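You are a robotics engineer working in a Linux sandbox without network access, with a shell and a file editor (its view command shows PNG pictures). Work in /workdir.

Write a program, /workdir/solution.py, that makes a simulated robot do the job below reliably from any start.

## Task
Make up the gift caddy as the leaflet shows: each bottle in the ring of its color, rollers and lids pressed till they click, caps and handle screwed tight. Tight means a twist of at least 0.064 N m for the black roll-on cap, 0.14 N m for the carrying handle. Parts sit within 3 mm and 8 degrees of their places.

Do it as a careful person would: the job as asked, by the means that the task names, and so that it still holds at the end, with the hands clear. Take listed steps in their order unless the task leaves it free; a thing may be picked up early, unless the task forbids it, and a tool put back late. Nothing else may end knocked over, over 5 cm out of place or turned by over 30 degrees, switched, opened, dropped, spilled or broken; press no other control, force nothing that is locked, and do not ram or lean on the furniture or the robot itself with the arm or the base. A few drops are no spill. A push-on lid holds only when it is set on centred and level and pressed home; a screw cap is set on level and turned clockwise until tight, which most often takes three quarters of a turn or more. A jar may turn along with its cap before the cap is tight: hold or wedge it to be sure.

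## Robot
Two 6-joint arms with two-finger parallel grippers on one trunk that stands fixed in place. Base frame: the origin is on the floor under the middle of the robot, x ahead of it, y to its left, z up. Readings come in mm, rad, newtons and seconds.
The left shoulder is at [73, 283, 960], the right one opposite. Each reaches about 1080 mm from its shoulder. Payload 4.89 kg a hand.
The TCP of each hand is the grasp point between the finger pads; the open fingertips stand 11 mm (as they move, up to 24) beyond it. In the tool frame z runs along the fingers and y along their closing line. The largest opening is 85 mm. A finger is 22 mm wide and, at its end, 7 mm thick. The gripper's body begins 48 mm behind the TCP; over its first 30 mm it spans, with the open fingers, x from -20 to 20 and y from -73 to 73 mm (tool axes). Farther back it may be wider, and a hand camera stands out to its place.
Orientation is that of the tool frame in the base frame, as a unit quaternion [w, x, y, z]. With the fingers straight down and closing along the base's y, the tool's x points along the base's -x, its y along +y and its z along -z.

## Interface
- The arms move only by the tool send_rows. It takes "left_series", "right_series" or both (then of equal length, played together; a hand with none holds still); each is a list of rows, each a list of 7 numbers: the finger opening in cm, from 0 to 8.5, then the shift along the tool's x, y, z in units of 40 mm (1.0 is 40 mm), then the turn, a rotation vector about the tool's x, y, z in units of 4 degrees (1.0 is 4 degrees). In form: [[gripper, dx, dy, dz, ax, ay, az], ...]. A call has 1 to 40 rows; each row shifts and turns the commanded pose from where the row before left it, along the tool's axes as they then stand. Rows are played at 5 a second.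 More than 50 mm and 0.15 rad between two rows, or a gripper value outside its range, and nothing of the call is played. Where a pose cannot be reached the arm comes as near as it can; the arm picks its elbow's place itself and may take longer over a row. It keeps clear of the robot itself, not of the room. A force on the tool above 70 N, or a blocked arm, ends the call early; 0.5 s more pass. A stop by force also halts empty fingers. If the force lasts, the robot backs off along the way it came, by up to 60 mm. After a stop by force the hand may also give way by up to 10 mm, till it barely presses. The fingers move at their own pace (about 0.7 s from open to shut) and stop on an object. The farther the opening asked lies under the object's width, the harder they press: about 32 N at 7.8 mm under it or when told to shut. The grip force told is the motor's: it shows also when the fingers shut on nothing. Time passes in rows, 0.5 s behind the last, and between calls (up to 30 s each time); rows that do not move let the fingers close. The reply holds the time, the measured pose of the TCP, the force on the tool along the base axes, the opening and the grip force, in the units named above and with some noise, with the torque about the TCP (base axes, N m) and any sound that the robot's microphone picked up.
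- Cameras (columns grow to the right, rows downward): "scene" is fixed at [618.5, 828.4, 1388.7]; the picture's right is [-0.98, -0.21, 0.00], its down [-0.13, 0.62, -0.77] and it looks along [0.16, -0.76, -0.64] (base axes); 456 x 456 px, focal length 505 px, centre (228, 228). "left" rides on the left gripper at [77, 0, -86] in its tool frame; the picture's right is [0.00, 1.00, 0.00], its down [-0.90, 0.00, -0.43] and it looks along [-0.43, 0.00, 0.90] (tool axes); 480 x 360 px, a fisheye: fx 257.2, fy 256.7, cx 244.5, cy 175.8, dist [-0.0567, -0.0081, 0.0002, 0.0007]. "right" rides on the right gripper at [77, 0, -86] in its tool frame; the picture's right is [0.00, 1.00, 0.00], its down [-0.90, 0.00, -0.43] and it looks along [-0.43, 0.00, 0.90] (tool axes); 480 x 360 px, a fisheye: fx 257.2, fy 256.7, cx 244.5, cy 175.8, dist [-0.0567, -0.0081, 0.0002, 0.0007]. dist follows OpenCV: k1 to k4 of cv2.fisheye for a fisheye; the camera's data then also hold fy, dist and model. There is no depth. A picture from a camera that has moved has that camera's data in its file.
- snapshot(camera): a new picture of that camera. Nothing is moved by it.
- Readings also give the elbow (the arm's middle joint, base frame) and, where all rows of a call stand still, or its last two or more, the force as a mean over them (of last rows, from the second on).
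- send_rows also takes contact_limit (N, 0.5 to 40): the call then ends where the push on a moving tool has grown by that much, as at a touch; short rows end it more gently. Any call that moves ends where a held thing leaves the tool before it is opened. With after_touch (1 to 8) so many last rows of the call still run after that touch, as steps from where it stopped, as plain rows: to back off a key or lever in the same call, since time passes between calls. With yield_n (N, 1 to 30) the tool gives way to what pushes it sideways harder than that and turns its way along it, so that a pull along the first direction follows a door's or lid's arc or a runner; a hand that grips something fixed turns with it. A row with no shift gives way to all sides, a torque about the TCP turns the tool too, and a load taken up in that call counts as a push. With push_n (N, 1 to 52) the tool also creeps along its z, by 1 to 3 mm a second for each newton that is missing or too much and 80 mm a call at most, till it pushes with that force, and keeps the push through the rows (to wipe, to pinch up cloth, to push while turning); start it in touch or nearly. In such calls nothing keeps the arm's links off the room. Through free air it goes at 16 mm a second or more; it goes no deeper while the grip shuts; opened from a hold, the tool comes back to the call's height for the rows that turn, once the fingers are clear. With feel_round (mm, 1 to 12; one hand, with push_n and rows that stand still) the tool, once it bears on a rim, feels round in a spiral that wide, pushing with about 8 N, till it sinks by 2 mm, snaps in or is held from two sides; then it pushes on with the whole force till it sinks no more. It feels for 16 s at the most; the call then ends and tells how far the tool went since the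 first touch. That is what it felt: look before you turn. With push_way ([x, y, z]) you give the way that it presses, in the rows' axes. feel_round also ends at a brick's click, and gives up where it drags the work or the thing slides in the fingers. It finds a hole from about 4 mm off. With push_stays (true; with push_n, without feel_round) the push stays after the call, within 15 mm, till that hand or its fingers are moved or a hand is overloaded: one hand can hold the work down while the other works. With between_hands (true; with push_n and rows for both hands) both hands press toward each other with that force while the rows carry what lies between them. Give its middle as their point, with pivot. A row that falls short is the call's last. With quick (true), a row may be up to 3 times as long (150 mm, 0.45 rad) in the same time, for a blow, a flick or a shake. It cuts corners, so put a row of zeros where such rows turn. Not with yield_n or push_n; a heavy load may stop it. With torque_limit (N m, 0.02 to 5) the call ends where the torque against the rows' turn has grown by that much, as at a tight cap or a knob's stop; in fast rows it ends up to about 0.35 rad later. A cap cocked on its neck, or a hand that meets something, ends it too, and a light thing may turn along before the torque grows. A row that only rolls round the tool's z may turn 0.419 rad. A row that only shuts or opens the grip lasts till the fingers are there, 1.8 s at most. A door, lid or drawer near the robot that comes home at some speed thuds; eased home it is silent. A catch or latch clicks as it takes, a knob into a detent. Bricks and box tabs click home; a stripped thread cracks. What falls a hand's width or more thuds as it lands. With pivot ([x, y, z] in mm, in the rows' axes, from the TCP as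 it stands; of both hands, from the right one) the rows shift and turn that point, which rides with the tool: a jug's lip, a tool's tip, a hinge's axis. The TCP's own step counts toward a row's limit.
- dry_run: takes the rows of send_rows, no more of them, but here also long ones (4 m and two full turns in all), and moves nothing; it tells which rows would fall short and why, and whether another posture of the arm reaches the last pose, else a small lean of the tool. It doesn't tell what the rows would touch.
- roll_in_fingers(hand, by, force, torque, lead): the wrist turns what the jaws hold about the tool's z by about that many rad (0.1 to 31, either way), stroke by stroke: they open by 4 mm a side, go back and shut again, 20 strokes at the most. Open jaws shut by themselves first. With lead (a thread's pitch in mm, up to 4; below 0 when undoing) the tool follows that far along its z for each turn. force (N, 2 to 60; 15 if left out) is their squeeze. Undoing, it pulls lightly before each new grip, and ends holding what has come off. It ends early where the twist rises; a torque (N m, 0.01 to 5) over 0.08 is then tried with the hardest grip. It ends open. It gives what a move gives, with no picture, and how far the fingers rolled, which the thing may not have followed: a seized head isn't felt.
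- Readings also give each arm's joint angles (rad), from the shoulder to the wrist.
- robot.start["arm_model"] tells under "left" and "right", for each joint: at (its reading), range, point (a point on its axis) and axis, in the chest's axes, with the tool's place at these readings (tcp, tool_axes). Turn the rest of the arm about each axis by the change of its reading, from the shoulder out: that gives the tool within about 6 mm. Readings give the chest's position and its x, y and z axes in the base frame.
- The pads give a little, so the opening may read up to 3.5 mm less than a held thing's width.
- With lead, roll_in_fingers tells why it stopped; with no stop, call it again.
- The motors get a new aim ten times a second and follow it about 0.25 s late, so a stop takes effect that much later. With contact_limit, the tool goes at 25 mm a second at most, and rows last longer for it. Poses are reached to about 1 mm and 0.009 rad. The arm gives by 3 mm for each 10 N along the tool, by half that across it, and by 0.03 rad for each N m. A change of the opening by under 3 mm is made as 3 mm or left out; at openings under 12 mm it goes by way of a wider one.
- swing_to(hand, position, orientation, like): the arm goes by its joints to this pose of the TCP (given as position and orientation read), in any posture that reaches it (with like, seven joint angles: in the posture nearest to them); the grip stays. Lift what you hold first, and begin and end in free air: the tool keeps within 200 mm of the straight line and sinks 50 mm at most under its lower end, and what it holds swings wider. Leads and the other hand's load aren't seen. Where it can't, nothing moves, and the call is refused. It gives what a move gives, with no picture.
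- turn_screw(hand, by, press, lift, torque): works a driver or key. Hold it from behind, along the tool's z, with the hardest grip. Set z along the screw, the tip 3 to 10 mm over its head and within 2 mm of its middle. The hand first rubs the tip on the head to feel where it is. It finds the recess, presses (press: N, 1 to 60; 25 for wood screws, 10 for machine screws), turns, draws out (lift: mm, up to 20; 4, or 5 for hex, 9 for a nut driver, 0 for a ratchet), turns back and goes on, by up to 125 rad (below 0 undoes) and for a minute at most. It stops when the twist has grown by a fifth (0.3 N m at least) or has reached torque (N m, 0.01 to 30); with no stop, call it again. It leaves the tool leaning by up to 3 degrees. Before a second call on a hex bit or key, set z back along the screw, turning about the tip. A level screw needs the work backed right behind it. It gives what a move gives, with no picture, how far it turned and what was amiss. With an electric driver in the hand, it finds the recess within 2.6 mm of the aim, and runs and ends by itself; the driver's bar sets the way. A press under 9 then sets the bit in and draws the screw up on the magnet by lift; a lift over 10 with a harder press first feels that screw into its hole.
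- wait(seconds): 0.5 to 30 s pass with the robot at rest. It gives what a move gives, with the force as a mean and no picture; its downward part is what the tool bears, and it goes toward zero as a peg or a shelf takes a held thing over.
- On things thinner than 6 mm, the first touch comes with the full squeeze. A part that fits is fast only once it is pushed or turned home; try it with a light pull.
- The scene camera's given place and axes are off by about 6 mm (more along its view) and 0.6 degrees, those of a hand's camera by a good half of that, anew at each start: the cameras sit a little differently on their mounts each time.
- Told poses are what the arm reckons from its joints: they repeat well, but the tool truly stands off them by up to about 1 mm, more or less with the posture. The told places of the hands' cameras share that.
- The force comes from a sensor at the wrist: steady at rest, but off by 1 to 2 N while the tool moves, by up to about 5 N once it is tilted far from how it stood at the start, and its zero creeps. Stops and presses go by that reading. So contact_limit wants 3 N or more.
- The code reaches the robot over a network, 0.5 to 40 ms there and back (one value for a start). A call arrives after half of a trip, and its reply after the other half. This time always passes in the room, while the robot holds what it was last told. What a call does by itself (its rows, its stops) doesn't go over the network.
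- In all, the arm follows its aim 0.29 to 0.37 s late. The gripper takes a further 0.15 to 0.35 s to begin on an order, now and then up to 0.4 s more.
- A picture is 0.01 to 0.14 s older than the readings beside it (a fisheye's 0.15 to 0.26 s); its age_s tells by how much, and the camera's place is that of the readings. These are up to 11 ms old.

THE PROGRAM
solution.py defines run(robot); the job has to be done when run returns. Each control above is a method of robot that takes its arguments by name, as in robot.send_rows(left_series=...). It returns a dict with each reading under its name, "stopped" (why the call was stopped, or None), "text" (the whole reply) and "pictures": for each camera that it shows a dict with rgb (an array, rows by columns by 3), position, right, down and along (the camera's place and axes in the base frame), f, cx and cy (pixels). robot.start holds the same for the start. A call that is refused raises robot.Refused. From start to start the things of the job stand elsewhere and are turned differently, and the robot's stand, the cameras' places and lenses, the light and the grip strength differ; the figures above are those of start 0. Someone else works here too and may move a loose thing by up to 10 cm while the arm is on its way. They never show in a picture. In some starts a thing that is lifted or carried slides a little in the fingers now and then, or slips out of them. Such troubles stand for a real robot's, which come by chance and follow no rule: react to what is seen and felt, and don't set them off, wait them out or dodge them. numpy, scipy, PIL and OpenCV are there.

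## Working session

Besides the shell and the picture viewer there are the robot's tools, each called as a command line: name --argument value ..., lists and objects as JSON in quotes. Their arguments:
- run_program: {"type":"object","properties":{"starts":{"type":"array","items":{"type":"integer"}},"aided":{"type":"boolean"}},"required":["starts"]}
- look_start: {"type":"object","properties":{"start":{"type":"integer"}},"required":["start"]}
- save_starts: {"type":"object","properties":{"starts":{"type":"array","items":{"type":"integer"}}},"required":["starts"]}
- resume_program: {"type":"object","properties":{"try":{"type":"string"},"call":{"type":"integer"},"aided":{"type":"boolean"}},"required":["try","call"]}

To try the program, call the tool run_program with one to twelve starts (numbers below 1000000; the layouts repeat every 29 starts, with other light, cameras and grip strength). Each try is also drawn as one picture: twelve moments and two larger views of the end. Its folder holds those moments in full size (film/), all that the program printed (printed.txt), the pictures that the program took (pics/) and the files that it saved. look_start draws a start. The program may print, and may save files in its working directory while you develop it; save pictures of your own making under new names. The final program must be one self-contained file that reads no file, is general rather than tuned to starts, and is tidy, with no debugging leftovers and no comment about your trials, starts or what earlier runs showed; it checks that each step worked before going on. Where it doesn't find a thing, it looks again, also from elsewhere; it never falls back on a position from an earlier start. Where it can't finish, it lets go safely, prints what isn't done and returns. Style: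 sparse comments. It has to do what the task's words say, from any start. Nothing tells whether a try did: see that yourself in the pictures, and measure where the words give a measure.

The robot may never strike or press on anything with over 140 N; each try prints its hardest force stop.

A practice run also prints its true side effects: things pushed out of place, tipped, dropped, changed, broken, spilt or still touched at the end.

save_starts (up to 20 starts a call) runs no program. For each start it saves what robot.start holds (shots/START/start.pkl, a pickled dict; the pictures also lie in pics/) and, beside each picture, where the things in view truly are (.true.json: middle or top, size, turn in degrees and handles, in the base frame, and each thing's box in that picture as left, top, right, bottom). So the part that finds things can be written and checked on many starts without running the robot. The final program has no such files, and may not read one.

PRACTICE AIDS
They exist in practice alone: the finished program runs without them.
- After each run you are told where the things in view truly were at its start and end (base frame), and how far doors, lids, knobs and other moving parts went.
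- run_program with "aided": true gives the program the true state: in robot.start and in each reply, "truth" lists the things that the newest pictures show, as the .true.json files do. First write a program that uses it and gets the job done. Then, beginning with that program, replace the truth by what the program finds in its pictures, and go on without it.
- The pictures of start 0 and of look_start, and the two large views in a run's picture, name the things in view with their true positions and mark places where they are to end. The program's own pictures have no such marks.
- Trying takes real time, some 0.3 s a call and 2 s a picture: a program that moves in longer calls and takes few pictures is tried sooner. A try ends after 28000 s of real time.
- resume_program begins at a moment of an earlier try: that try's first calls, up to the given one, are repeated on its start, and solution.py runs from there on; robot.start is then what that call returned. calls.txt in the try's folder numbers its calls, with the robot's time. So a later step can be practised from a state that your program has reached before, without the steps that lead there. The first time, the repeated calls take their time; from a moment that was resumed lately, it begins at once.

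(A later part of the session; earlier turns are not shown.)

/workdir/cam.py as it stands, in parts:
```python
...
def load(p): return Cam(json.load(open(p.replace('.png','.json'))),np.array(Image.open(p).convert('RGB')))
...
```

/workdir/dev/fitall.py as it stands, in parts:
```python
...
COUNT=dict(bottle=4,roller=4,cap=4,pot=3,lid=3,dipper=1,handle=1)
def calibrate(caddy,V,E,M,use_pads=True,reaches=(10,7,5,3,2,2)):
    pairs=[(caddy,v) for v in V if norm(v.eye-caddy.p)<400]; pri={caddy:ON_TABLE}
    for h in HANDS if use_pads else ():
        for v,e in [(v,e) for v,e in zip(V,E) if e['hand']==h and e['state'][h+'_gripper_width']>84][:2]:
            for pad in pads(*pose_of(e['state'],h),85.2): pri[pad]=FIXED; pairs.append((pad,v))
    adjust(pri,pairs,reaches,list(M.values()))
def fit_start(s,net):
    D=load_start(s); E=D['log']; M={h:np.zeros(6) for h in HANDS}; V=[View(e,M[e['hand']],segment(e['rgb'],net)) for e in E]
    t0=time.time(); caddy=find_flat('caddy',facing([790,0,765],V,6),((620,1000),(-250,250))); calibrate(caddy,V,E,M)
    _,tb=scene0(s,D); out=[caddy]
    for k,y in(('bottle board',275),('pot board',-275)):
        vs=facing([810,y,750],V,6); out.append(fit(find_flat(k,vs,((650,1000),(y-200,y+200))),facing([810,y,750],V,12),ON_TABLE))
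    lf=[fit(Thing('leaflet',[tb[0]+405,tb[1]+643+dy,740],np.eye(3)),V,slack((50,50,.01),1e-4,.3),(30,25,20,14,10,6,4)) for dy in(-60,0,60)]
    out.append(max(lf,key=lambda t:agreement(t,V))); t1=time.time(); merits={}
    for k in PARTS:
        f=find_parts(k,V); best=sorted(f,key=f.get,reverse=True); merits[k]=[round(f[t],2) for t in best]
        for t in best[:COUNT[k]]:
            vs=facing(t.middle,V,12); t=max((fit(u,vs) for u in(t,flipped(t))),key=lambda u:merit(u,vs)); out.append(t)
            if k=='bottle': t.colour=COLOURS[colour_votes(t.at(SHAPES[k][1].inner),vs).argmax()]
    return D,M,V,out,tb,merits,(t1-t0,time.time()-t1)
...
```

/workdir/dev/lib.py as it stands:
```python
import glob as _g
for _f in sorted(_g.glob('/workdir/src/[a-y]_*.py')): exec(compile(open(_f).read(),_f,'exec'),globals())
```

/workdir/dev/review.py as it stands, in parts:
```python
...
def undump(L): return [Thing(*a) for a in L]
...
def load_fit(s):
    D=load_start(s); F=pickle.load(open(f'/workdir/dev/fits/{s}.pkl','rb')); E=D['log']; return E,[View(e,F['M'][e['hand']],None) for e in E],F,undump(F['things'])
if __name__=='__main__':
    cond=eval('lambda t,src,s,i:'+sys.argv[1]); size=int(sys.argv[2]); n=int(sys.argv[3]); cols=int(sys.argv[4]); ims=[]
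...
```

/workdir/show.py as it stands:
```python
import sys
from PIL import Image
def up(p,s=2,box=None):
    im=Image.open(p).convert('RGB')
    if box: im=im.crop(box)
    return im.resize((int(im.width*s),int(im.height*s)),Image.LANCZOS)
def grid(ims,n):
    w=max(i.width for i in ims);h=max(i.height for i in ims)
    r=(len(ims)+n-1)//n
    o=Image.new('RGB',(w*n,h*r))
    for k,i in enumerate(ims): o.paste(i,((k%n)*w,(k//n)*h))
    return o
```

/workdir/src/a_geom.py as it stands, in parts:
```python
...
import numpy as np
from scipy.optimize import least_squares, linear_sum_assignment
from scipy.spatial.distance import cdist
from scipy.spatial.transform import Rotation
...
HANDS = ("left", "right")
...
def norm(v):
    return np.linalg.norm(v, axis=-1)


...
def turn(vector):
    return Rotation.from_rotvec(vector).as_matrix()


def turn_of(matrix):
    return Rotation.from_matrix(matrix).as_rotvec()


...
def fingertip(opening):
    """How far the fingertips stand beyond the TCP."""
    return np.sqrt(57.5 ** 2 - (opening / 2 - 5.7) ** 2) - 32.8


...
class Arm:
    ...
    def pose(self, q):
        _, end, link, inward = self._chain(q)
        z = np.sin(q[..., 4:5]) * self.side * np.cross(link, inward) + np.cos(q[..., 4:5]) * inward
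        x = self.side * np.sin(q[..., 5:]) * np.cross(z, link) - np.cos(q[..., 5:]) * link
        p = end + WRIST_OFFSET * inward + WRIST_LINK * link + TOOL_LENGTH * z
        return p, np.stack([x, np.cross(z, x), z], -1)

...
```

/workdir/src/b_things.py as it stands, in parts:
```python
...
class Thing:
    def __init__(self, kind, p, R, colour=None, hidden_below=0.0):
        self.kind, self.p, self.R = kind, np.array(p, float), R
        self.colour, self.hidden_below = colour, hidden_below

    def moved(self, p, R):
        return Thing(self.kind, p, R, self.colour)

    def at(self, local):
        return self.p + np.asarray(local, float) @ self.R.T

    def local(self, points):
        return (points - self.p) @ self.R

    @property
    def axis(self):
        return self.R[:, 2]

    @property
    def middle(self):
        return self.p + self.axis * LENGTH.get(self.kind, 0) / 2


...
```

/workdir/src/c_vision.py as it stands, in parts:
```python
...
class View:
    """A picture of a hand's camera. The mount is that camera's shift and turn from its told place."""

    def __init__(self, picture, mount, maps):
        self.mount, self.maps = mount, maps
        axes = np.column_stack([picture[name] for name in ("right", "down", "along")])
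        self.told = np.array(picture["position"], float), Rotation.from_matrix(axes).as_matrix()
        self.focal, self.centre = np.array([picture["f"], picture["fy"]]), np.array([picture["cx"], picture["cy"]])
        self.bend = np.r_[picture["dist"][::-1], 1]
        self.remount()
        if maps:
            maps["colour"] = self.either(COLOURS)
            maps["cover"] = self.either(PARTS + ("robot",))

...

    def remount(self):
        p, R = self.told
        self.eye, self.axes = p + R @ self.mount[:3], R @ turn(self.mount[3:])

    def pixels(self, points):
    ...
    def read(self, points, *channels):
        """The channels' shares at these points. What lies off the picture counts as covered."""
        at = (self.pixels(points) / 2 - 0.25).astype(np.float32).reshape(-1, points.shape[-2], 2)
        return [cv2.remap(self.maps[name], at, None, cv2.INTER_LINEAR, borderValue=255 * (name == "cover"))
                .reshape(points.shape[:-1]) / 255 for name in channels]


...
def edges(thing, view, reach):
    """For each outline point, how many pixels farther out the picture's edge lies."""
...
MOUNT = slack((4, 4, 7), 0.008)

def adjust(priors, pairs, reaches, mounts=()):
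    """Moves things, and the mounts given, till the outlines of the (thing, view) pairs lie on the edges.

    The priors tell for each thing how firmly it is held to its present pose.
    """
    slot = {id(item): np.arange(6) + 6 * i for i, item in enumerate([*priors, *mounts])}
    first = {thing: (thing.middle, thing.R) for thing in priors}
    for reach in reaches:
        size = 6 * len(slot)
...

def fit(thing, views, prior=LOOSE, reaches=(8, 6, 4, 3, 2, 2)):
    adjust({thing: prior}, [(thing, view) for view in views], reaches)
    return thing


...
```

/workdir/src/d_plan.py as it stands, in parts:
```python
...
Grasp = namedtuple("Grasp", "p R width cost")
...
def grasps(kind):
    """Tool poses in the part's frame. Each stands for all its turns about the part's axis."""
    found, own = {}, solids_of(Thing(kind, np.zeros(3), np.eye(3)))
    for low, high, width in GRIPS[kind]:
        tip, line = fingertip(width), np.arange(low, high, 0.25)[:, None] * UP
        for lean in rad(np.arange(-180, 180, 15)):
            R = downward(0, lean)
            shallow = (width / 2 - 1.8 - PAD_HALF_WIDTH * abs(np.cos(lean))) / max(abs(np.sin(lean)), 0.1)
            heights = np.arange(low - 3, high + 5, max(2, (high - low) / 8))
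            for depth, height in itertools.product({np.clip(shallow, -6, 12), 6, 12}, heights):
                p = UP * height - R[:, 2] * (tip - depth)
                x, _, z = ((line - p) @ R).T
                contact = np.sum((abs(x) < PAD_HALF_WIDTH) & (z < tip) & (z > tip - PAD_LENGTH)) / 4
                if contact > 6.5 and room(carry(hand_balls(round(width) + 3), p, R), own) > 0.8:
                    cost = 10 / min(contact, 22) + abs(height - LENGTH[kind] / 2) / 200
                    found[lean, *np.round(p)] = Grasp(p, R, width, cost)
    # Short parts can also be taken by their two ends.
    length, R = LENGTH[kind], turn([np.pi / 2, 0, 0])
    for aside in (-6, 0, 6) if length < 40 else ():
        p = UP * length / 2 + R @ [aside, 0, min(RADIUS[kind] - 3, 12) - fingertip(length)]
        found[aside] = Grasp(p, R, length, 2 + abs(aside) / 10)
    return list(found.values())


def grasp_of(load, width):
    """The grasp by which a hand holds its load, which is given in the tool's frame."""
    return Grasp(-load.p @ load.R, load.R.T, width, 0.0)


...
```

View /workdir/v/a.png

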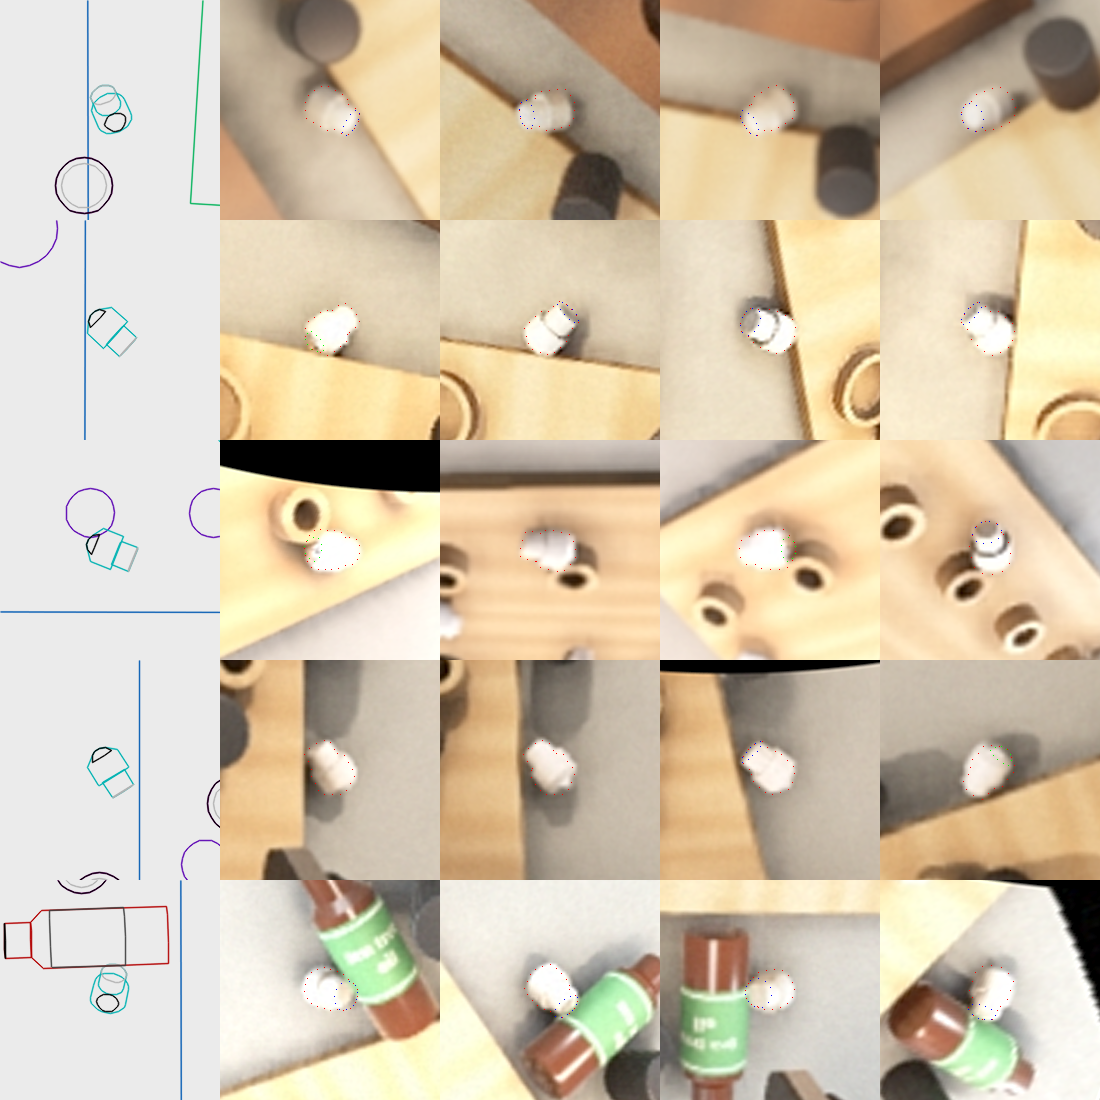

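```bash
cd /workdir; python - <<'E'
s=open('src/d_plan.py').read()
a=s.index('    # Short parts can also'); b=s.index('def grasp_of')
s=s[:a]+'''    return [*found.values(), *pinches(kind)]


def pinches(kind):
    """Grasps from end to end or on the slant, to get a short part out of a corner."""
    corners = np.array([(0, side * r, h) for cut in PROFILES[kind] for h, r in cut for side in (-1, 1)])
    for slant in rad([30, 45, 60, 90] if kind == "roller" else [90] * (LENGTH[kind] < 40)):
        tilted = turn([slant, 0, 0])
        reach = corners @ tilted[:, 1]
        ends, width = corners[[reach.argmin(), reach.argmax()]], round(np.ptp(reach))
        middle = ends.mean(0) if slant < 1.5 else UP * LENGTH[kind] / 2
        for lean, aside in itertools.product(np.arange(12 if slant < 1.5 else 1) * np.pi / 6, (-6, -3, 0, 3, 6)):
            R = tilted @ turn([0, lean, 0])
            depth = min(RADIUS[kind] - 2.5, 12)
            yield Grasp(middle + R @ [aside, 0, depth - fingertip(width)], R, width, 3.5 - slant + abs(aside) / 6)


'''+s[b:]
open('src/d_plan.py','w').write(s)
E
cd dev; export OPENBLAS_NUM_THREADS=1
cat > evalnet.py <<'E'
from fitall import *
from review import undump
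net=pickle.load(open(sys.argv[1],'rb'))
for s in map(int,sys.argv[2:]):
    D,M,V,out,tb,merits,tm=fit_start(s,net); F=pickle.load(open(f'fits/{s}.pkl','rb')); T=undump(F['things']); txt=[]; errs=[]
    for t in T:
        c=[o for o in out if o.kind==t.kind]
        if not c: txt.append('no '+t.kind); continue
        o=min(c,key=lambda o:norm(o.middle-t.middle)); e=o.middle-t.middle
        a=np.degrees(np.arccos(np.clip(o.axis@t.axis,-1,1)) if t.kind in PARTS else norm(turn_of(o.R@t.R.T))); errs.append(norm(e))
        if norm(e)>(1.5 if t.kind!='leaflet' else 6) or a>(10 if t.kind in PARTS else 1.5): txt.append(f'{t.kind}{np.round(t.middle[:2])} e{np.round(e,1)} a{a:.0f}')
        if t.kind=='bottle' and t.colour!=o.colour: txt.append('COLOUR')
    print(s,'t%.0f/%.0f'%tm,'med %.2f'%np.median(errs),'dM',np.round(np.r_[M['left'][:3]-F['M']['left'][:3],M['right'][:3]-F['M']['right'][:3]],1),{k:[float(v) for v in m] for k,m in merits.items() if len(m)!=COUNT[k] or min(m)<.9},'; '.join(txt),flush=True)
E
(python evalnet.py net2.pkl $(seq 58 71) > e0.log 2>&1 &) ; python plantest.py 73 77 83 84 | grep -o '\[roller[^]]*\][^]]*\][^]]*\]'; python evalnet.py net2.pkl $(seq 72 85) > e1.log 2>&1; cat e0.log e1.log
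```

```text
[roller NONE pick[3.4, 4.3] seat[2.0, 1.9] [752. 207. 758.]
[roller NONE pick[None, None] seat[2.3, 1.9] [810. 101. 750.]
[roller NONE pick[2.1, None] seat[1.9, 1.9] [771. 466. 748.]
[roller NONE pick[3.4, None] seat[1.9, 1.9] [870. 462. 748.]
[roller NONE pick[3.8, 5.8] seat[1.9, 1.9] [840. 200. 748.]
[roller NONE pick[3.6, 3.6] seat[1.9, 1.9] [715. 188. 758.]
[roller NONE pick[3.4, None] seat[1.9, 1.9] [775. 403. 748.]
58 t3/7 med 1.19 dM [-1.2 -0.6  0.5  0.  -0.7 -0.4] {'roller': [1.04, 0.96, 0.91, 0.89], 'dipper': [0.83]} bottle[785. 476.] e[0.6 1.4 1.2] a0; dipper[ 893. -175.] e[ 0.3 -0.4  1.7] a1; roller[752. 340.] e[0.4 0.7 1.5] a22; cap[713. 459.] e[0.2 1.6 0.3] a1; roller[843. 364.] e[0.6 1.  1.2] a5; roller[704. 397.] e[0.2 1.3 0.1] a14; lid[ 659. -172.] e[-0.6 -0.8 -2.1] a5; lid[ 726. -351.] e[-0.8  2.   3.5] a2; lid[ 712. -247.] e[-0.1 -1.7 -1.9] a1
59 t3/9 med 1.70 dM [-1.   0.4 -0.5 -0.3 -0.3 -0.3] {'bottle': [1.06, 0.98, 0.91, 0.89], 'roller': [0.94, 0.69, 0.66, 0.64], 'cap': [1.57, 1.24, 1.09, 0.82], 'dipper': [0.72]} bottle board[808. 225.] e[-1.7 -0.5  3.1] a0; pot board[ 809. -325.] e[-0.3 -4.3 -0.6] a3; bottle[942. 200.] e[-0.3  0.4 -2.1] a178; bottle[812. 277.] e[-1.1 -0.7 -2.8] a179; bottle[981. 156.] e[ 1.1  0.9 -0.6] a1; pot[ 661. -243.] e[-0.2 -0.8 -1.6] a1; pot[ 813. -400.] e[ 0.7 -1.2 -2.7] a2; dipper[ 893. -275.] e[ 7.8  0.1 -1.7] a10; roller[911. 372.] e[-5.4 -2.8  1.9] a57; cap[792. 371.] e[-1.3 -1.7  1.4] a8; roller[808. 235.] e[-1.5 -0.   1.4] a25; roller[755. 130.] e[0.  0.1 0.8] a13; lid[ 730. -452.] e[-0.7 -3.  -3.3] a2; handle[ 841. -399.] e[-0.1 -2.4 -1.5] a1
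60 t3/8 med 2.73 dM [ 1.   0.1  0.2  0.3  0.2 -0.4] {'roller': [0.76, 0.7, 0.67, 0.62], 'dipper': [0.74]} bottle board[857. 275.] e[-1.5 -0.4 -1.6] a0; pot board[ 858. -275.] e[ 1.6 -2.4 -4.1] a0; bottle[1014.  258.] e[-1.4 -1.4 -0.7] a0; bottle[902. 352.] e[-0.9 -0.7 -2.1] a1; bottle[1006.  194.] e[-2.3 -1.2 -3. ] a177; bottle[992. 325.] e[-0.4 -1.4 -1.1] a3; pot[ 713. -271.] e[ 0.3 -2.8 -1.7] a4; pot[ 997. -212.] e[ 0.6 -1.6 -1.9] a1; pot[ 850. -427.] e[ 0.9 -3.1 -3.5] a1; dipper[ 943. -225.] e[ 1.5 -0.7 -4.3] a2; roller[838. 421.] e[-0.4  0.4 -0.6] a27; cap[957. 415.] e[-0.9  0.3 -2.1] a1; roller[826. 480.] e[-1.1 -2.2  1. ] a147; cap[833. 352.] e[-1.9 -0.  -2. ] a2; roller[775. 410.] e[-2.2  1.8 -1.5] a43; cap[761. 280.] e[-2.9 -0.4 -1.9] a7; roller[803. 168.] e[-1.1 -0.6  0.9] a159; lid[ 783. -275.] e[ 1.  -2.7 -3. ] a3; lid[ 759. -452.] e[ 0.7 -3.6 -5. ] a3; lid[ 783. -200.] e[ 1.  -2.2 -3.3] a3; handle[ 922. -401.] e[ 2.1 -2.1 -4.8] a0; cap[840. 130.] e[-0.8 -1.1  2.1] a2
61 t3/11 med 1.16 dM [-0.4  0.2  0.1 -0.3 -0.2  0.4] {'bottle': [0.95, 0.9, 0.86, 0.85], 'roller': [0.94, 0.86, 0.77, 0.75], 'dipper': [0.68], 'handle': [0.82]} pot board[ 803. -231.] e[ 20.3 -25.5  -0.1] a129; bottle[944. 276.] e[-1.5 -0.4  1.1] a0; bottle[841. 457.] e[ 0.6  1.5 -2.9] a178; pot[ 743. -377.] e[-0.6 -1.  -1.1] a0; roller[727. 317.] e[-0.7  0.4  0.2] a13; roller[765. 401.] e[-0.3  1.  -0.1] a12; lid[ 725. -159.] e[-0.4 -1.  -1.9] a2; lid[ 732. -309.] e[-0.4 -1.3 -1.7] a2; handle[ 842. -327.] e[ 1.3 -3.3 -2. ] a2
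62 t3/10 med 1.42 dM [-0.7 -0.7  0.   0.1  0.4  0.2] {'bottle': [1.1, 0.96, 0.86, 0.81], 'roller': [0.79, 0.64, 0.6], 'dipper': [0.86]} bottle[980. 204.] e[-0.3 -1.3  1.1] a5; bottle[718. 411.] e[ 0.5  3.7 -1.7] a2; bottle[976. 293.] e[ 1.1 -1.   0.3] a2; pot[ 812. -411.] e[ 0.2 -1.6 -2.6] a0; dipper[ 900. -226.] e[ 0.  -1.1 -1.1] a1; roller[850. 414.] e[ 4.5  4.9 -4.9] a149; roller[761. 246.] e[14.2 59.7 -1.7] a49; cap[765. 363.] e[ 0.6  1.2 -2. ] a1; roller[772. 307.] e[ 3.3 -1.2 -1.6] a19; lid[ 730. -375.] e[-3.8  2.  -0.7] a8; lid[ 709. -271.] e[-1.3 -0.5 -6.7] a12; handle[ 885. -353.] e[ 1.  -0.4 -2.5] a1
63 t3/14 med 3.65 dM [ 0.   0.2  0.3  0.1 -0.  -0. ] {'bottle': [0.99, 0.98, 0.87, 0.87], 'roller': [0.75, 0.73, 0.71, 0.66], 'dipper': [0.81]} bottle board[808. 225.] e[-1.9 -1.   1.6] a0; pot board[ 820. -309.] e[ -9.2 -19.4  -1.9] a14; bottle[914. 334.] e[-5.   2.5  2.4] a179; pot[ 948. -314.] e[ 3.6 -1.6 -2.6] a1; pot[ 792. -488.] e[ 6.1 -2.  -0.4] a2; dipper[ 893. -275.] e[7.9 0.6 3. ] a16; roller[829. 201.] e[-2.4  0.2  1.1] a154; cap[722. 377.] e[-0.7  2.8 -2.4] a17; roller[752. 269.] e[-1.4 -1.1  3.1] a90; cap[797. 374.] e[-9.5  1.5  8.4] a176; cap[858. 381.] e[-6.3  2.7  3.8] a5; lid[ 733. -326.] e[ 5.3 -2.1 -1.2] a4; lid[ 805. -249.] e[ 3.  -2.5 -1.3] a19; lid[ 817. -403.] e[ 4.4 -1.6 -0.2] a6; handle[ 875. -463.] e[ 2.7 -1.5  3.1] a2
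64 t3/7 med 2.25 dM [-0.5 -0.6  0.5 -0.9 -1.4  0.6] {'roller': [0.93, 0.92, 0.79, 0.7], 'dipper': [0.68]} pot board[ 859. -275.] e[-2.2  0.1 -1.6] a0; leaflet[1051.    5.] e[-3.8  6.8 -0. ] a0; bottle[1028.  286.] e[ 0.5  0.8 -1.9] a1; bottle[786. 417.] e[ 1.   1.8 -2.9] a0; pot[ 863. -200.] e[-0.5  0.1 -1.9] a1; pot[1004. -319.] e[-0.6  1.9 -5.3] a2; pot[ 863. -350.] e[-0.3  1.3 -4.3] a0; dipper[ 943. -225.] e[-1.5  1.  -2.8] a1; roller[808. 291.] e[-0.8  1.5 -0.4] a3; cap[817. 374.] e[ 0.4  1.  -2.1] a1; roller[895. 275.] e[-1.   0.6 -1. ] a29; cap[931. 411.] e[ 0.5  1.5 -2.2] a1; roller[807. 238.] e[ 0.5  0.9 -0.4] a145; roller[783. 191.] e[-0.2 -0.3  0.4] a50; lid[ 754. -372.] e[-0.9  0.7 -3.1] a4; lid[ 702. -235.] e[-1.6 -0.4 -2. ] a1; lid[ 837. -276.] e[-1.2  0.4 -4.4] a5; handle[ 889. -412.] e[-1.6  1.5 -3.9] a1
65 t3/8 med 1.44 dM [-0.7  0.5 -0.3  1.1 -0.1 -0.3] {'roller': [0.96, 0.82, 0.73], 'cap': [1.37, 1.2, 1.16, 0.86], 'dipper': [0.84]} bottle board[808. 325.] e[-1.  -1.   1.7] a0; bottle[886. 297.] e[-1.2 -1.   4.1] a1; bottle[963. 289.] e[ 0.1 -0.7  1.4] a1; pot[ 958. -266.] e[-1.6  1.3  1. ] a1; pot[ 831. -333.] e[-0.1  1.8  1. ] a2; roller[762. 387.] e[-1.6  0.4  2. ] a25; cap[712. 474.] e[-0.9 -3.3  6.2] a0; roller[864. 472.] e[-0.1 -1.1  2.6] a10; roller[758. 350.] e[-1.1 -0.7  2.6] a166; roller[733. 241.] e[ 23.9 108.3  -4.4] a82; lid[ 745. -404.] e[ 1.2  2.  -4.2] a10; handle[ 911. -343.] e[-2.3  2.6  3.6] a1
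66 t3/10 med 1.93 dM [-1.4  1.1 -0.5 -0.3  0.9 -0.2] {'bottle': [0.89, 0.85, 0.83, 0.75], 'roller': [0.84, 0.57, 0.52], 'dipper': [0.89]} bottle[936. 247.] e[-3.4 -3.   2.1] a176; bottle[816. 346.] e[-3.6  1.5 -1.2] a178; bottle[992. 219.] e[-4.6 -2.9  3. ] a174; bottle[1033.  291.] e[-4.7 -5.2  4.1] a1; pot[ 787. -336.] e[0.3 0.8 1.6] a0; roller[850. 402.] e[   5.3 -146.8   12.2] a107; cap[932. 403.] e[-4.1 -6.   4.5] a3; roller[859. 255.] e[-3.7  0.1  2.2] a147; cap[770. 422.] e[-4.1  3.6  1.7] a2; roller[1036.  330.] e[-6.4 -5.2  5.5] a28; cap[906. 297.] e[-3.5 -3.7  3.7] a6; roller[821. 165.] e[0.7 0.3 1.1] a146; lid[ 715. -196.] e[0.8 0.5 1.8] a5; lid[ 783. -407.] e[ 1.2 -0.9 -0.8] a2
67 t3/14 med 4.28 dM [-0.4  0.4  0.8 -0.4  0.7  0.6] {'bottle': [1.08, 0.94, 0.87, 0.87], 'roller': [0.89, 0.58, 0.57, 0.43], 'dipper': [0.69], 'handle': [0.52]} leaflet[984.  60.] e[-0.6 -6.9  0. ] a0; bottle[964. 326.] e[-2.3 -4.6  0.3] a178; bottle[820. 298.] e[-0.7 -1.4 -1.2] a180; bottle[886. 303.] e[-0.7 -1.9 -1.1] a178; pot[ 958. -263.] e[ 1.4 -2.  -2.7] a12; pot[ 801. -429.] e[ 0.1 -8.7 -7.2] a6; dipper[ 893. -225.] e[ 0.5 -1.  -3.5] a5; roller[767. 333.] e[ 1.  -4.2  2.8] a14; cap[900. 422.] e[-0.4 -5.1  3.7] a6; roller[835. 420.] e[-1.1 -3.3  3.4] a29; cap[716. 387.] e[ 0.3 -5.2  4. ] a1; roller[848. 350.] e[ 1.2 -6.   3.9] a173; cap[810. 429.] e[ 2.  -4.8  2.1] a1; roller[754. 141.] e[-0.7  1.5 -0.8] a155; lid[ 732. -351.] e[-2.5 -5.3 -5.9] a10; lid[ 654. -284.] e[-6.9 -3.2 -5.1] a10; lid[ 732. -201.] e[ 0.4 -0.3 -1.7] a2; handle[ 893. -326.] e[ 1.3 -1.5 20.1] a1
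68 t3/8 med 3.35 dM [ 0.2 -0.8  0.9 -0.2 -0.6  0.7] {'roller': [1.05, 0.87, 0.64, 0.64], 'dipper': [0.67], 'handle': [0.87]} bottle board[808. 325.] e[ 0.3  2.5 -1.9] a0; pot board[ 808. -225.] e[ 2.  -1.8 -0.6] a0; bottle[968. 308.] e[ 2.6  2.5 -5.4] a2; bottle[819. 469.] e[ 0.8  2.3 -2. ] a0; bottle[960. 248.] e[ 2.3  2.4 -9.9] a178; bottle[943. 385.] e[ 1.5  3.6 -4.4] a1; pot[ 833. -208.] e[ 1.5 -2.1 -2.6] a0; pot[ 655. -216.] e[ 0.5 -1.5 -2.3] a1; pot[ 734. -376.] e[ 1.  -2.1 -2.2] a1; dipper[ 893. -175.] e[ 1.2 -2.6 -1.7] a2; roller[721. 479.] e[ 1.8  1.5 -4.5] a37; cap[843. 290.] e[ 1.5  3.2 -4.3] a7; roller[752. 336.] e[-0.2  3.6 -1.7] a159; cap[706. 304.] e[ 1.1  2.8 -2.6] a4; roller[880. 464.] e[ 0.2  2.3 -0.8] a25; cap[773. 466.] e[ 1.6  2.1 -2.1] a2; roller[790. 143.] e[-0.2  0.3 -1.5] a11; lid[ 755. -306.] e[ 1.3 -1.5 -3.3] a1; lid[ 733. -150.] e[ 0.8 -0.8 -3. ] a2; lid[ 732. -225.] e[ 1.8 -1.6 -2.7] a2; handle[ 900. -337.] e[ 1.8  0.4 -1.1] a4; cap[838. 244.] e[ 1.4  2.6 -4.8] a7
69 t3/8 med 1.60 dM [-0.2  0.2  0.6 -0.1 -0.5  0.1] {'roller': [0.85, 0.84, 0.5], 'cap': [1.3, 1.29, 1.17, 0.8], 'dipper': [0.81]} bottle[886. 297.] e[ 1.1  0.5 -1.3] a1; bottle[836. 359.] e[ 1.   0.4 -1.2] a1; bottle[983. 250.] e[ 1.8 -0.4 -1.8] a1; pot[ 809. -367.] e[ 0.1 -2.7 -3.4] a1; roller[713. 481.] e[ 1.3  1.  -9.3] a56; roller[763. 380.] e[ 89.5 -68.6  -0.7] a153; cap[780. 325.] e[ 1.5  1.  -1.3] a2; roller[852. 311.] e[ 0.5  0.5 -0.7] a25; cap[879. 480.] e[ 0.7 -2.1 -1.5] a1; roller[813. 188.] e[0.5 1.3 0.7] a21; lid[ 760. -153.] e[ 0.1 -0.8 -2. ] a1; lid[ 717. -324.] e[-1.5 -2.9 -3.4] a0; lid[ 658. -116.] e[-0.5 -0.3 -1.5] a3; handle[ 885. -310.] e[ 2.2 -1.9 -2.6] a0
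70 t3/8 med 1.56 dM [ 0.2  0.9 -0.  -0.7  0.6 -0.3] {'roller': [0.98, 0.91, 0.87, 0.82], 'dipper': [0.67]} bottle[951. 270.] e[-1.8  0.1  2.8] a1; bottle[886. 359.] e[-2.  -0.7  2.4] a1; bottle[950. 324.] e[-0.8 -0.1  2.4] a1; pot[ 787. -400.] e[0.4 2.1 1.1] a2; roller[821. 241.] e[-2.6 -0.   1.8] a149; cap[817. 425.] e[-0.5  0.8  1.1] a177; roller[707. 274.] e[-0.9  0.6  1.7] a16; cap[832. 290.] e[-0.9 -0.1  2. ] a1; roller[897. 425.] e[-0.6  1.8  1.6] a4; cap[762. 262.] e[-0.8  0.6  1.3] a2; roller[746. 146.] e[-0.9  0.6  2. ] a21; lid[ 704. -389.] e[0.4 1.9 1.6] a2; handle[ 916. -400.] e[-0.8  1.1  1.8] a1
71 t3/7 med 2.24 dM [-0.3 -0.1 -0.   0.9 -0.6  0.2] {'bottle': [0.97, 0.95, 0.93, 0.88], 'roller': [0.85, 0.71, 0.39], 'dipper': [0.76]} pot board[ 807. -225.] e[ 0.3 -1.3 -2. ] a0; bottle[953. 334.] e[-5.7 -2.8  0. ] a177; bottle[857. 471.] e[-2.  -3.5  3.8] a2; bottle[944. 268.] e[-3.8 -1.4  3.6] a3; bottle[941. 384.] e[-5.1 -5.6  3.7] a1; pot[ 813. -150.] e[ 0.  -0.4 -2. ] a0; pot[ 760. -381.] e[-0.3 -0.9 -2.7] a1; dipper[ 893. -175.] e[ 0.4  0.1 -2. ] a1; roller[728. 465.] e[ 5.6 -4.4 -7.4] a54; roller[769. 314.] e[ -3.7 -89.8   1.2] a111; roller[865. 320.] e[-1.4 -1.2  3.1] a17; cap[827. 345.] e[-0.5 -0.4  1.6] a1; roller[765. 224.] e[0.3 0.1 1.3] a18; lid[ 732. -299.] e[ 0.7 -1.6 -3.6] a3; lid[ 655. -253.] e[-1.  -1.3 -3.1] a3; lid[ 733. -225.] e[ 0.7 -0.7 -4. ] a4; handle[ 852. -323.] e[ 0.1 -0.6 -1.5] a0
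72 t3/7 med 1.83 dM [ 0.2  0.6  0.5 -0.1 -0.5 -0. ] {'roller': [1.0, 0.93, 0.86, 0.75], 'dipper': [0.8]} bottle[921. 200.] e[ -0.6  -0.5 -11.2] a177; bottle[886. 253.] e[-0.5 -0.7 -2.3] a177; pot[ 660. -269.] e[-2.4 -0.4 -0.3] a6; pot[ 815. -438.] e[-0.2 -1.8 -2. ] a0; dipper[ 893. -277.] e[-2.6  1.4 -0.2] a4; roller[698. 310.] e[-2.   0.3 -4.1] a6; cap[917. 368.] e[ 0.1 -0.6 -1.5] a2; roller[839. 259.] e[0.5 0.2 0.3] a20; cap[821. 368.] e[ 0.   0.3 -2.9] a4; roller[768. 256.] e[-1.5 -0.  -2.3] a165; cap[728. 380.] e[-1.2 -0.9 -3.9] a1; roller[768.  89.] e[-0.3  0.9 -0.4] a11; lid[ 732. -327.] e[-1.7 -0.8 -0.8] a2; lid[ 725. -415.] e[-2.8 -3.8 -2.1] a2
73 t3/9 med 1.71 dM [ 0.9 -2.   0.6 -0.5 -0.1  0.2] {'bottle': [1.03, 0.94, 0.91, 0.83], 'roller': [0.87, 0.56, 0.53], 'dipper': [0.76]} bottle board[808. 225.] e[-0.6 -4.8 -3.3] a0; bottle[980. 260.] e[-3.5 -4.5  3.9] a2; bottle[752. 401.] e[ 2.5 -3.9 -6.3] a3; bottle[948. 212.] e[-4.1 -3.1  3.8] a2; dipper[ 893. -275.] e[ 1.  -1.2 -1.4] a2; roller[767. 306.] e[-1.  -4.5 -5.3] a113; cap[839. 277.] e[-0.5 -5.1 -4. ] a13; roller[877. 370.] e[ 2.3 -2.9 -5.1] a145; cap[803. 376.] e[ 3.4 -3.4 -7.8] a2; roller[752. 207.] e[14.  94.4 -5.3] a92; cap[862. 223.] e[-2.3 -1.3  1.7] a1; roller[810. 101.] e[-0.   0.2  1.5] a145
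74 t3/7 med 1.62 dM [-0.3  0.3  0.1 -0.2 -0.5 -0.3] {'bottle': [1.11, 1.04, 1.04, 0.77], 'roller': [0.79, 0.78, 0.77, 0.71], 'dipper': [0.88]} bottle[950. 210.] e[-1.7 -1.2 -0.3] a1; bottle[908. 385.] e[-2.3  0.8 -1. ] a3; bottle[954. 147.] e[-1.1  0.4 -3.3] a176; bottle[975. 255.] e[-0.1 -0.9 -1.5] a4; pot[ 813. -250.] e[-0.3 -0.7 -1.4] a0; pot[ 813. -325.] e[-0.4 -0.7 -1.4] a0; pot[ 813. -400.] e[-0.3 -0.6 -1.4] a0; dipper[ 893. -275.] e[ 1.6 -4.4 -1.4] a6; roller[866. 231.] e[-3.5 -1.5  2.4] a162; roller[730. 356.] e[-5.5 -0.3 -3.1] a18; cap[719. 384.] e[-4.9 -0.3  0.3] a6; roller[848. 277.] e[-3.1 -1.   2.2] a146; cap[825. 225.] e[-2.7 -2.5  2.6] a1; lid[ 958. -372.] e[ 0.8 -1.5 -2.5] a2; handle[ 863. -419.] e[-0.8  1.3  0.1] a0
75 t3/7 med 0.88 dM [-0.1  0.4  0.1  0.1 -0.1 -0. ] {'roller': [0.94, 0.89, 0.85, 0.77], 'dipper': [0.83]} bottle[813. 431.] e[-0.7 -4.1 -1.6] a175; roller[772. 298.] e[-1.1 -0.7  1.6] a19; cap[699. 264.] e[ 0.7 -1.   1.8] a2; roller[892. 415.] e[-3.4 -0.7  0.1] a145; cap[769. 374.] e[ 0.4 -2.2  0.6] a2; roller[772. 264.] e[ 0.2 -1.3  1. ] a4; lid[ 698. -366.] e[-0.2 -0.9 -1.5] a1
76 t3/9 med 2.07 dM [-0.9 -0.4  0.1 -1.  -0.8  0.1] {'bottle': [1.09, 0.94, 0.93, 0.78], 'roller': [0.77, 0.75, 0.73, 0.63], 'dipper': [0.82]} bottle board[808. 326.] e[ 0.2  1.2 -0.9] a0; pot board[ 790. -228.] e[0.4 0.9 3.4] a0; bottle[886. 297.] e[ 2.1  1.5 -0.9] a2; bottle[819. 483.] e[ 2.7  1.5 -2.3] a1; bottle[977. 285.] e[ 2.5  1.3 -0.3] a1; pot[ 966. -231.] e[0.3 1.4 1.2] a1; pot[ 795. -229.] e[-0.5  2.1  2.4] a0; pot[ 796. -304.] e[0.1 1.5 0.9] a1; dipper[ 874. -178.] e[-0.5  1.8  2.7] a0; roller[795. 472.] e[0.1 0.5 1.3] a151; cap[852. 485.] e[-0.2 -0.4  1.6] a1; roller[775. 393.] e[0.  1.3 0.2] a30; cap[833. 362.] e[ 1.   1.6 -1.2] a1; roller[702. 307.] e[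 0.5  2.7 -1.4] a15; cap[808. 297.] e[ 1.2  2.  -1.1] a2; roller[757. 193.] e[ 0.5  2.5 -0.3] a145; lid[ 714. -154.] e[0.  1.2 1. ] a4; handle[ 874. -355.] e[1.4 0.6 1.9] a0; cap[804. 211.] e[ 0.7  2.1 -1.6] a2
77 t3/9 med 1.31 dM [ 0.1  0.2 -0.2 -0.3 -0.  -0. ] {'roller': [1.05, 1.01, 0.89, 0.74], 'dipper': [0.72], 'handle': [0.71]} pot board[ 808. -225.] e[ 19.4 -29.7  -0.8] a134; bottle[950. 385.] e[-0.9 -0.9  1.7] a1; pot[ 747. -394.] e[-1.1 -4.2 -0.9] a2; dipper[ 893. -175.] e[ 3.2 -0.   0.7] a6; roller[771. 466.] e[-0.6 -2.   2.6] a2; cap[813. 469.] e[-0.2 -1.5  1.5] a2; roller[777. 306.] e[0.1 0.9 1. ] a18; roller[870. 462.] e[ 0.1 -1.4  2. ] a30; cap[917. 462.] e[-0.7 -1.8  1. ] a1; roller[840. 200.] e[-0.1  0.1 -0.1] a23; handle[ 847. -297.] e[-1.6 -0.7  2.7] a3
78 t3/8 med 1.69 dM [ 0.3  0.2  0.1 -0.5 -1.8  0.3] {'roller': [0.85, 0.8, 0.74, 0.7], 'dipper': [0.59]} bottle[887. 256.] e[ 1.8  2.  -1.8] a1; bottle[782. 407.] e[ 0.4 -1.5  1.9] a2; pot[ 757. -327.] e[-1.8  1.5  0.7] a0; dipper[ 893. -225.] e[5.2 3.1 5.3] a12; roller[828. 266.] e[-1.   2.9 -0.6] a149; roller[709. 241.] e[0.5 0.9 1.6] a24; cap[702. 347.] e[ 1.2 -1.7  1.9] a5; roller[728. 423.] e[ 1.6 -1.3  0.2] a146; roller[771. 124.] e[-1.5  2.3 -0.5] a143; lid[ 752. -450.] e[-2.7 -0.6 -0.4] a1; lid[ 691. -206.] e[-0.2  2.9  2.9] a3; lid[ 671. -275.] e[-1.6  2.5  1.4] a3
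79 t3/7 med 0.85 dM [-1.3 -0.5 -0.  -0.   0.1 -0.2] {'roller': [1.03, 0.78, 0.76, 0.76], 'dipper': [0.8]} bottle[975. 197.] e[-0.8 -0.3  1.2] a1; roller[815. 330.] e[ 0.1 -0.3  1.3] a49; roller[951. 363.] e[-0.7 -0.2  1.5] a17; cap[748. 384.] e[-0.1 -1.5  1.4] a5
80 t3/8 med 1.79 dM [ 0.6 -1.7  0.8 -0.4 -0.6  0.6] {'roller': [1.06, 0.78, 0.75, 0.68]} bottle board[808. 225.] e[-1.6 -1.4  1.4] a0; bottle[780. 288.] e[-1.2 -0.9  0.6] a1; bottle[963. 284.] e[-0.9 -1.5 -1.2] a1; bottle[920. 218.] e[-0.7 -1.5 -3.2] a179; pot[ 830. -459.] e[-1.4  3.2  1.1] a1; roller[805. 377.] e[-2.  -1.   0.4] a63; cap[706. 377.] e[-1.5 -1.7 -0.7] a5; roller[871. 366.] e[-1.6 -1.2 -0.5] a36; cap[847. 375.] e[-1.6 -2.1 -0.7] a4; roller[845. 197.] e[-1.2 -1.9  0.1] a23; lid[ 733. -326.] e[-0.1 -0.2 -1.5] a2; lid[ 721. -256.] e[-0.3 -0.1 -1.9] a1; handle[ 865. -405.] e[ 2.8  1.3 -8.9] a9
81 t3/12 med 2.77 dM [-0.2 -1.   0.1  0.3  1.5  0.2] {'bottle': [1.21, 1.04, 0.99, 0.88], 'lid': [1.56, 1.46], 'dipper': [0.77]} bottle board[807. 325.] e[ 0.2  0.5 -2.8] a0; pot board[ 807. -226.] e[ 0.6 -1.  -1.8] a0; bottle[974. 381.] e[ 5.5 -0.4 -4.3] a6; bottle[732. 454.] e[ 0.5 -1.2 -3.3] a1; bottle[972. 254.] e[-1.5  0.4 -3.5] a174; bottle[982. 337.] e[-0.3  0.  -2.1] a1; pot[ 720. -245.] e[-1.4 -5.2 -3.2] a0; pot[ 821. -374.] e[ 0.4 -8.1 -4.8] a1; dipper[ 893. -175.] e[ 6.9 -3.1 -0.9] a11; roller[753. 387.] e[-0.7 -0.3 -1.5] a18; cap[847. 455.] e[-0.4 -1.  -3.5] a1; roller[789. 434.] e[-0.2 -0.1 -1.9] a14; cap[764. 308.] e[ 0.1  0.6 -2.3] a1; roller[841. 413.] e[-0.8 -0.1 -2. ] a20; cap[833. 298.] e[-0.3  0.8 -2.8] a1; roller[744. 113.] e[-0.4 -0.4 -1.7] a13; lid[ 710. -375.] e[-10.5 211.9   6.2] a1; lid[ 951. -268.] e[ 1.2 -1.4 -1.4] a2; lid[ 700. -160.] e[-1.  -3.4 -3.8] a1; handle[ 879. -307.] e[ 0.9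 -1.7 -1.9] a1; cap[777. 188.] e[ 0.1  1.6 -2.5] a7
82 t3/7 med 0.94 dM [-0.3 -0.1 -0.2 -0.2  0.5 -0.1] {'roller': [1.09, 0.86, 0.79, 0.77], 'pot': [1.61, 1.54], 'dipper': [0.66]} bottle[912. 332.] e[-1.6 -0.4  1.4] a3; pot[ 779. -485.] e[ -6.9 240.   10.3] a0; dipper[ 893. -275.] e[-0.2 -0.6  2.2] a4; roller[892. 371.] e[-1.9 -0.4  1.7] a23; roller[759. 377.] e[-1.   1.  -2.2] a19; roller[712. 287.] e[-1.3 -0.4  0.6] a16; roller[789. 123.] e[-0.3 -0.4  0.3] a19; handle[ 865. -397.] e[0.2 1.6 1.1] a2
83 t3/7 med 1.99 dM [ 1.4  1.  -0.  -0.5 -0.   0. ] {'roller': [0.93, 0.91, 0.69, 0.69], 'dipper': [0.76]} bottle board[807. 225.] e[-1.7 -2.1 -0. ] a0; bottle[886. 197.] e[-1.9 -0.8  0.8] a1; bottle[844. 251.] e[-1.7 -2.6 -1. ] a1; bottle[979. 226.] e[-2.  -0.5  0. ] a2; bottle[950. 158.] e[-2.  -0.2  1.1] a0; pot[ 948. -258.] e[ 0.8 -1.1 -1.4] a1; roller[715. 188.] e[-2.5 -1.2 -0.9] a12; cap[916. 356.] e[-1.3 -2.6 -3.6] a3; roller[713. 326.] e[-3.7 -1.8 -1.2] a15; cap[767. 334.] e[-1.4 -1.2  1.4] a6; roller[818. 198.] e[-2.7 -1.   1.2] a9; cap[858. 361.] e[-2.9 -1.8  0.7] a1; roller[770. 132.] e[-0.6  0.8  0.3] a19; lid[ 808. -476.] e[ 0.7 -1.  -1.2] a2; handle[ 911. -453.] e[ 1.4 -0.2 -1.4] a0
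84 t3/9 med 1.22 dM [ 0.4  0.7  0.3 -0.6 -0.2  0.2] {'bottle': [0.98, 0.91, 0.9, 0.83], 'roller': [0.72, 0.72, 0.61, 0.57], 'dipper': [0.83]} bottle[915. 255.] e[-1.1 -2.6 -2.4] a174; bottle[852. 370.] e[-2.3 -2.   0.3] a1; bottle[968. 292.] e[-0.8 -1.  -1.7] a2; dipper[ 903. -228.] e[5.3 2.6 1.5] a13; roller[775. 403.] e[-3.2 -1.8  0.9] a14; cap[760. 346.] e[-1.3  0.7  0.7] a6; roller[844. 263.] e[-0.7  1.   0.7] a14; cap[716. 408.] e[-1.   2.3 -0.5] a3; roller[835. 329.] e[-1.6  0.5  1.1] a138; roller[733. 191.] e[-0.6  2.1  0.4] a49; handle[ 908. -367.] e[-2.3  2.5  2. ] a0
85 t3/8 med 1.00 dM [ 0.6 -0.3  0.  -0.1  0.1 -0.1] {'roller': [1.02, 0.89, 0.84, 0.71], 'dipper': [0.71]} pot board[ 808. -275.] e[-0.4  1.1 -1.9] a0; pot[ 821. -419.] e[-0.9  1.3 -1.2] a5; dipper[ 893. -225.] e[-0.4  2.4 -2.8] a2; roller[700. 298.] e[-1.1  0.7  0.3] a174; handle[ 893. -325.] e[-0.8  2.3 -4.9] a1
```

```bash
cd /workdir; python - <<'E'
s=open('src/c_vision.py').read()
s=s.replace('''    """A picture of a hand's camera. The mount is that camera's shift and turn from its told place."""''','''    """A picture of a hand's camera. The mount is the camera's true pose, seen from its told one."""''')
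s=s.replace('''        self.remount()
        if maps:''','''        if maps:''')
s=s.replace('''    def remount(self):
        p, R = self.told
        self.eye, self.axes = p + R @ self.mount[:3], R @ turn(self.mount[3:])
''','''    @property
    def eye(self):
        return self.told[0] + self.told[1] @ self.mount.p

    @property
    def axes(self):
        return self.told[1] @ self.mount.R
''')
a=s.index('def adjust('); b=s.index('def fit(')
s=s[:a]+'''def adjust(priors, pairs, reaches):
    """Moves things and mounts till the outlines of the (thing, view) pairs lie on the edges.

    The priors tell what may move, and how firmly it is held to its present pose.
    """
    slot = {thing: np.arange(6) + 6 * i for i, thing in enumerate(priors)}
    first = {thing: (thing.middle, thing.R) for thing in priors}
    for reach in reaches:
        normal = block_diag(*priors.values())
        pull = normal @ np.concatenate([np.r_[middle - thing.middle, turn_of(R @ thing.R.T)]
                                        for thing, (middle, R) in first.items()])
        for thing, view in pairs:
            seen = edges(thing, view, reach)
            if seen is None:
                continue
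            weight = seen.found * np.where(seen.hidden, 0.15, 1) / (1 + (seen.miss / (0.4 * reach)) ** 2) ** 2
            index, slopes = slot[thing], [seen.normals, np.cross(seen.points - thing.middle, seen.normals)]
            if view.mount in slot:
                index = np.r_[index, slot[view.mount]]
                slopes += [-seen.normals @ view.axes, np.cross(seen.normals, seen.points - view.eye) @ view.axes]
            slopes = np.hstack(slopes) / seen.pixel[:, None]
            normal[np.ix_(index, index)] += slopes.T * weight @ slopes
            pull[index] += slopes.T * weight @ seen.miss
        step = np.linalg.solve(normal, pull)
        for thing in priors:
            change, middle = step[slot[thing]], thing.middle
            thing.R = turn(change[3:]) @ thing.R
            thing.p = thing.p + middle + change[:3] - thing.middle


'''+s[b:]
open('src/c_vision.py','w').write(s)
s=open('src/a_geom.py').read()
s=s.replace('from scipy.optimize import least_squares, linear_sum_assignment\n','from scipy.linalg import block_diag\n')
open('src/a_geom.py','w').write(s)
s=open('dev/review.py').read()
s=s.replace("[View(e,F['M'][e['hand']],None) for e in E]","[View(e,mount_of(F['M'][e['hand']]),None) for e in E]")
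open('dev/review.py','w').write(s)
open('dev/lib.py','a').write('''
def mount_of(x): return Thing('mount',x[:3],turn(x[3:]))
''')
s=open('dev/fitall.py').read()
s=s.replace("adjust(pri,pairs,reaches,list(M.values()))","pri.update({m:MOUNT for m in M.values()}); adjust(pri,pairs,reaches)").replace("M={h:np.zeros(6) for h in HANDS}; V=","M={h:mount_of(np.zeros(6)) for h in HANDS}; V=")
s=s[:s.index("if __name__")]
open('dev/fitall.py','w').write(s)
s=open('dev/evalnet.py').read()
s=s.replace("'dM',np.round(np.r_[M['left'][:3]-F['M']['left'][:3],M['right'][:3]-F['M']['right'][:3]],1),","").replace("min(m)<.9","min(m)<.7").replace("norm(e)>(1.5 if t.kind!='leaflet' else 6) or a>(10 if","norm(e)>(2 if t.kind!='leaflet' else 8) or a>(20 if").replace("e{np.round(e,1)}","e{norm(e):.1f}").replace("{np.round(t.middle[:2])}","{T.index(t)}")
open('dev/evalnet.py','w').write(s)
E
cd dev; export OPENBLAS_NUM_THREADS=1; (python evalnet.py net2.pkl $(seq 58 71) > e0.log 2>&1 &) ; python evalnet.py net2.pkl $(seq 72 85) > e1.log 2>&1; sleep 5; cat e0.log e1.log
```

```text
58 t3/8 med 0.96 {} roller16 e0.9 a23
59 t3/7 med 0.89 {} bottle board1 e2.6 a0; dipper11 e6.1 a10; roller14 e1.4 a25
60 t3/8 med 0.77 {} roller16 e1.3 a20; roller18 e1.3 a158
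61 t3/9 med 0.68 {} pot8 e3.1 a23; roller14 e0.7 a33
62 t3/7 med 0.55 {} pot board2 e2.3 a0
63 t3/7 med 0.62 {'dipper': [1.03, 0.62]} pot board2 e4.0 a2; roller12 e1.1 a153
64 t3/6 med 1.01 {'dipper': [0.69, 0.55]} roller14 e1.0 a28; roller16 e1.0 a33; roller18 e2.3 a52
65 t3/6 med 0.66 {} 
66 t3/6 med 0.89 {} roller16 e2.2 a27; roller18 e1.1 a21
67 t3/8 med 1.36 {} roller14 e2.2 a15; roller18 e1.9 a154; handle22 e3.5 a0
68 t3/6 med 1.28 {'roller': [1.06, 0.97, 0.86, 0.64]} bottle6 e5.1 a179; roller12 e2.7 a6; roller16 e1.8 a25; lid19 e2.2 a1; handle22 e3.3 a3
69 t3/7 med 0.88 {'roller': [0.97, 0.92, 0.92, 0.64]} roller12 e1.5 a34; roller18 e1.6 a21
70 t3/7 med 0.81 {} cap13 e0.9 a179; roller18 e2.0 a20
71 t3/7 med 0.55 {'dipper': [0.74, 0.56]} roller12 e1.4 a164
72 t3/8 med 0.82 {} bottle7 e2.4 a4; roller14 e1.1 a21
73 t3/7 med 0.89 {} roller14 e2.5 a145; roller18 e0.9 a161
74 t3/9 med 1.26 {} bottle5 e7.8 a46; bottle6 e3.9 a179; bottle7 e2.2 a4; dipper11 e4.5 a6; lid21 e2.9 a2
75 t3/8 med 0.50 {} bottle5 e3.1 a177
76 t3/7 med 0.75 {} 
77 t3/7 med 0.81 {} pot board2 e39.2 a136; roller18 e0.1 a24
78 t3/7 med 0.97 {} dipper11 e3.4 a7; roller12 e2.9 a149; roller14 e1.7 a21; roller18 e1.6 a34
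79 t3/6 med 0.71 {} roller14 e1.7 a25
80 t3/6 med 1.01 {} pot10 e2.2 a1; roller14 e0.4 a134; roller16 e2.0 a161
81 t3/8 med 1.01 {'bottle': [1.3, 1.26, 1.08, 1.04, 0.72]} bottle4 e8.4 a11; bottle6 e2.5 a176
82 t2/6 med 0.50 {} roller14 e0.4 a23
83 t3/7 med 0.83 {} 
84 t3/7 med 0.88 {} bottle4 e2.6 a176; roller18 e2.4 a50
85 t3/8 med 0.59 {'dipper': [0.69], 'handle': [0.79, 0.66]} handle22 e4.7 a0
```

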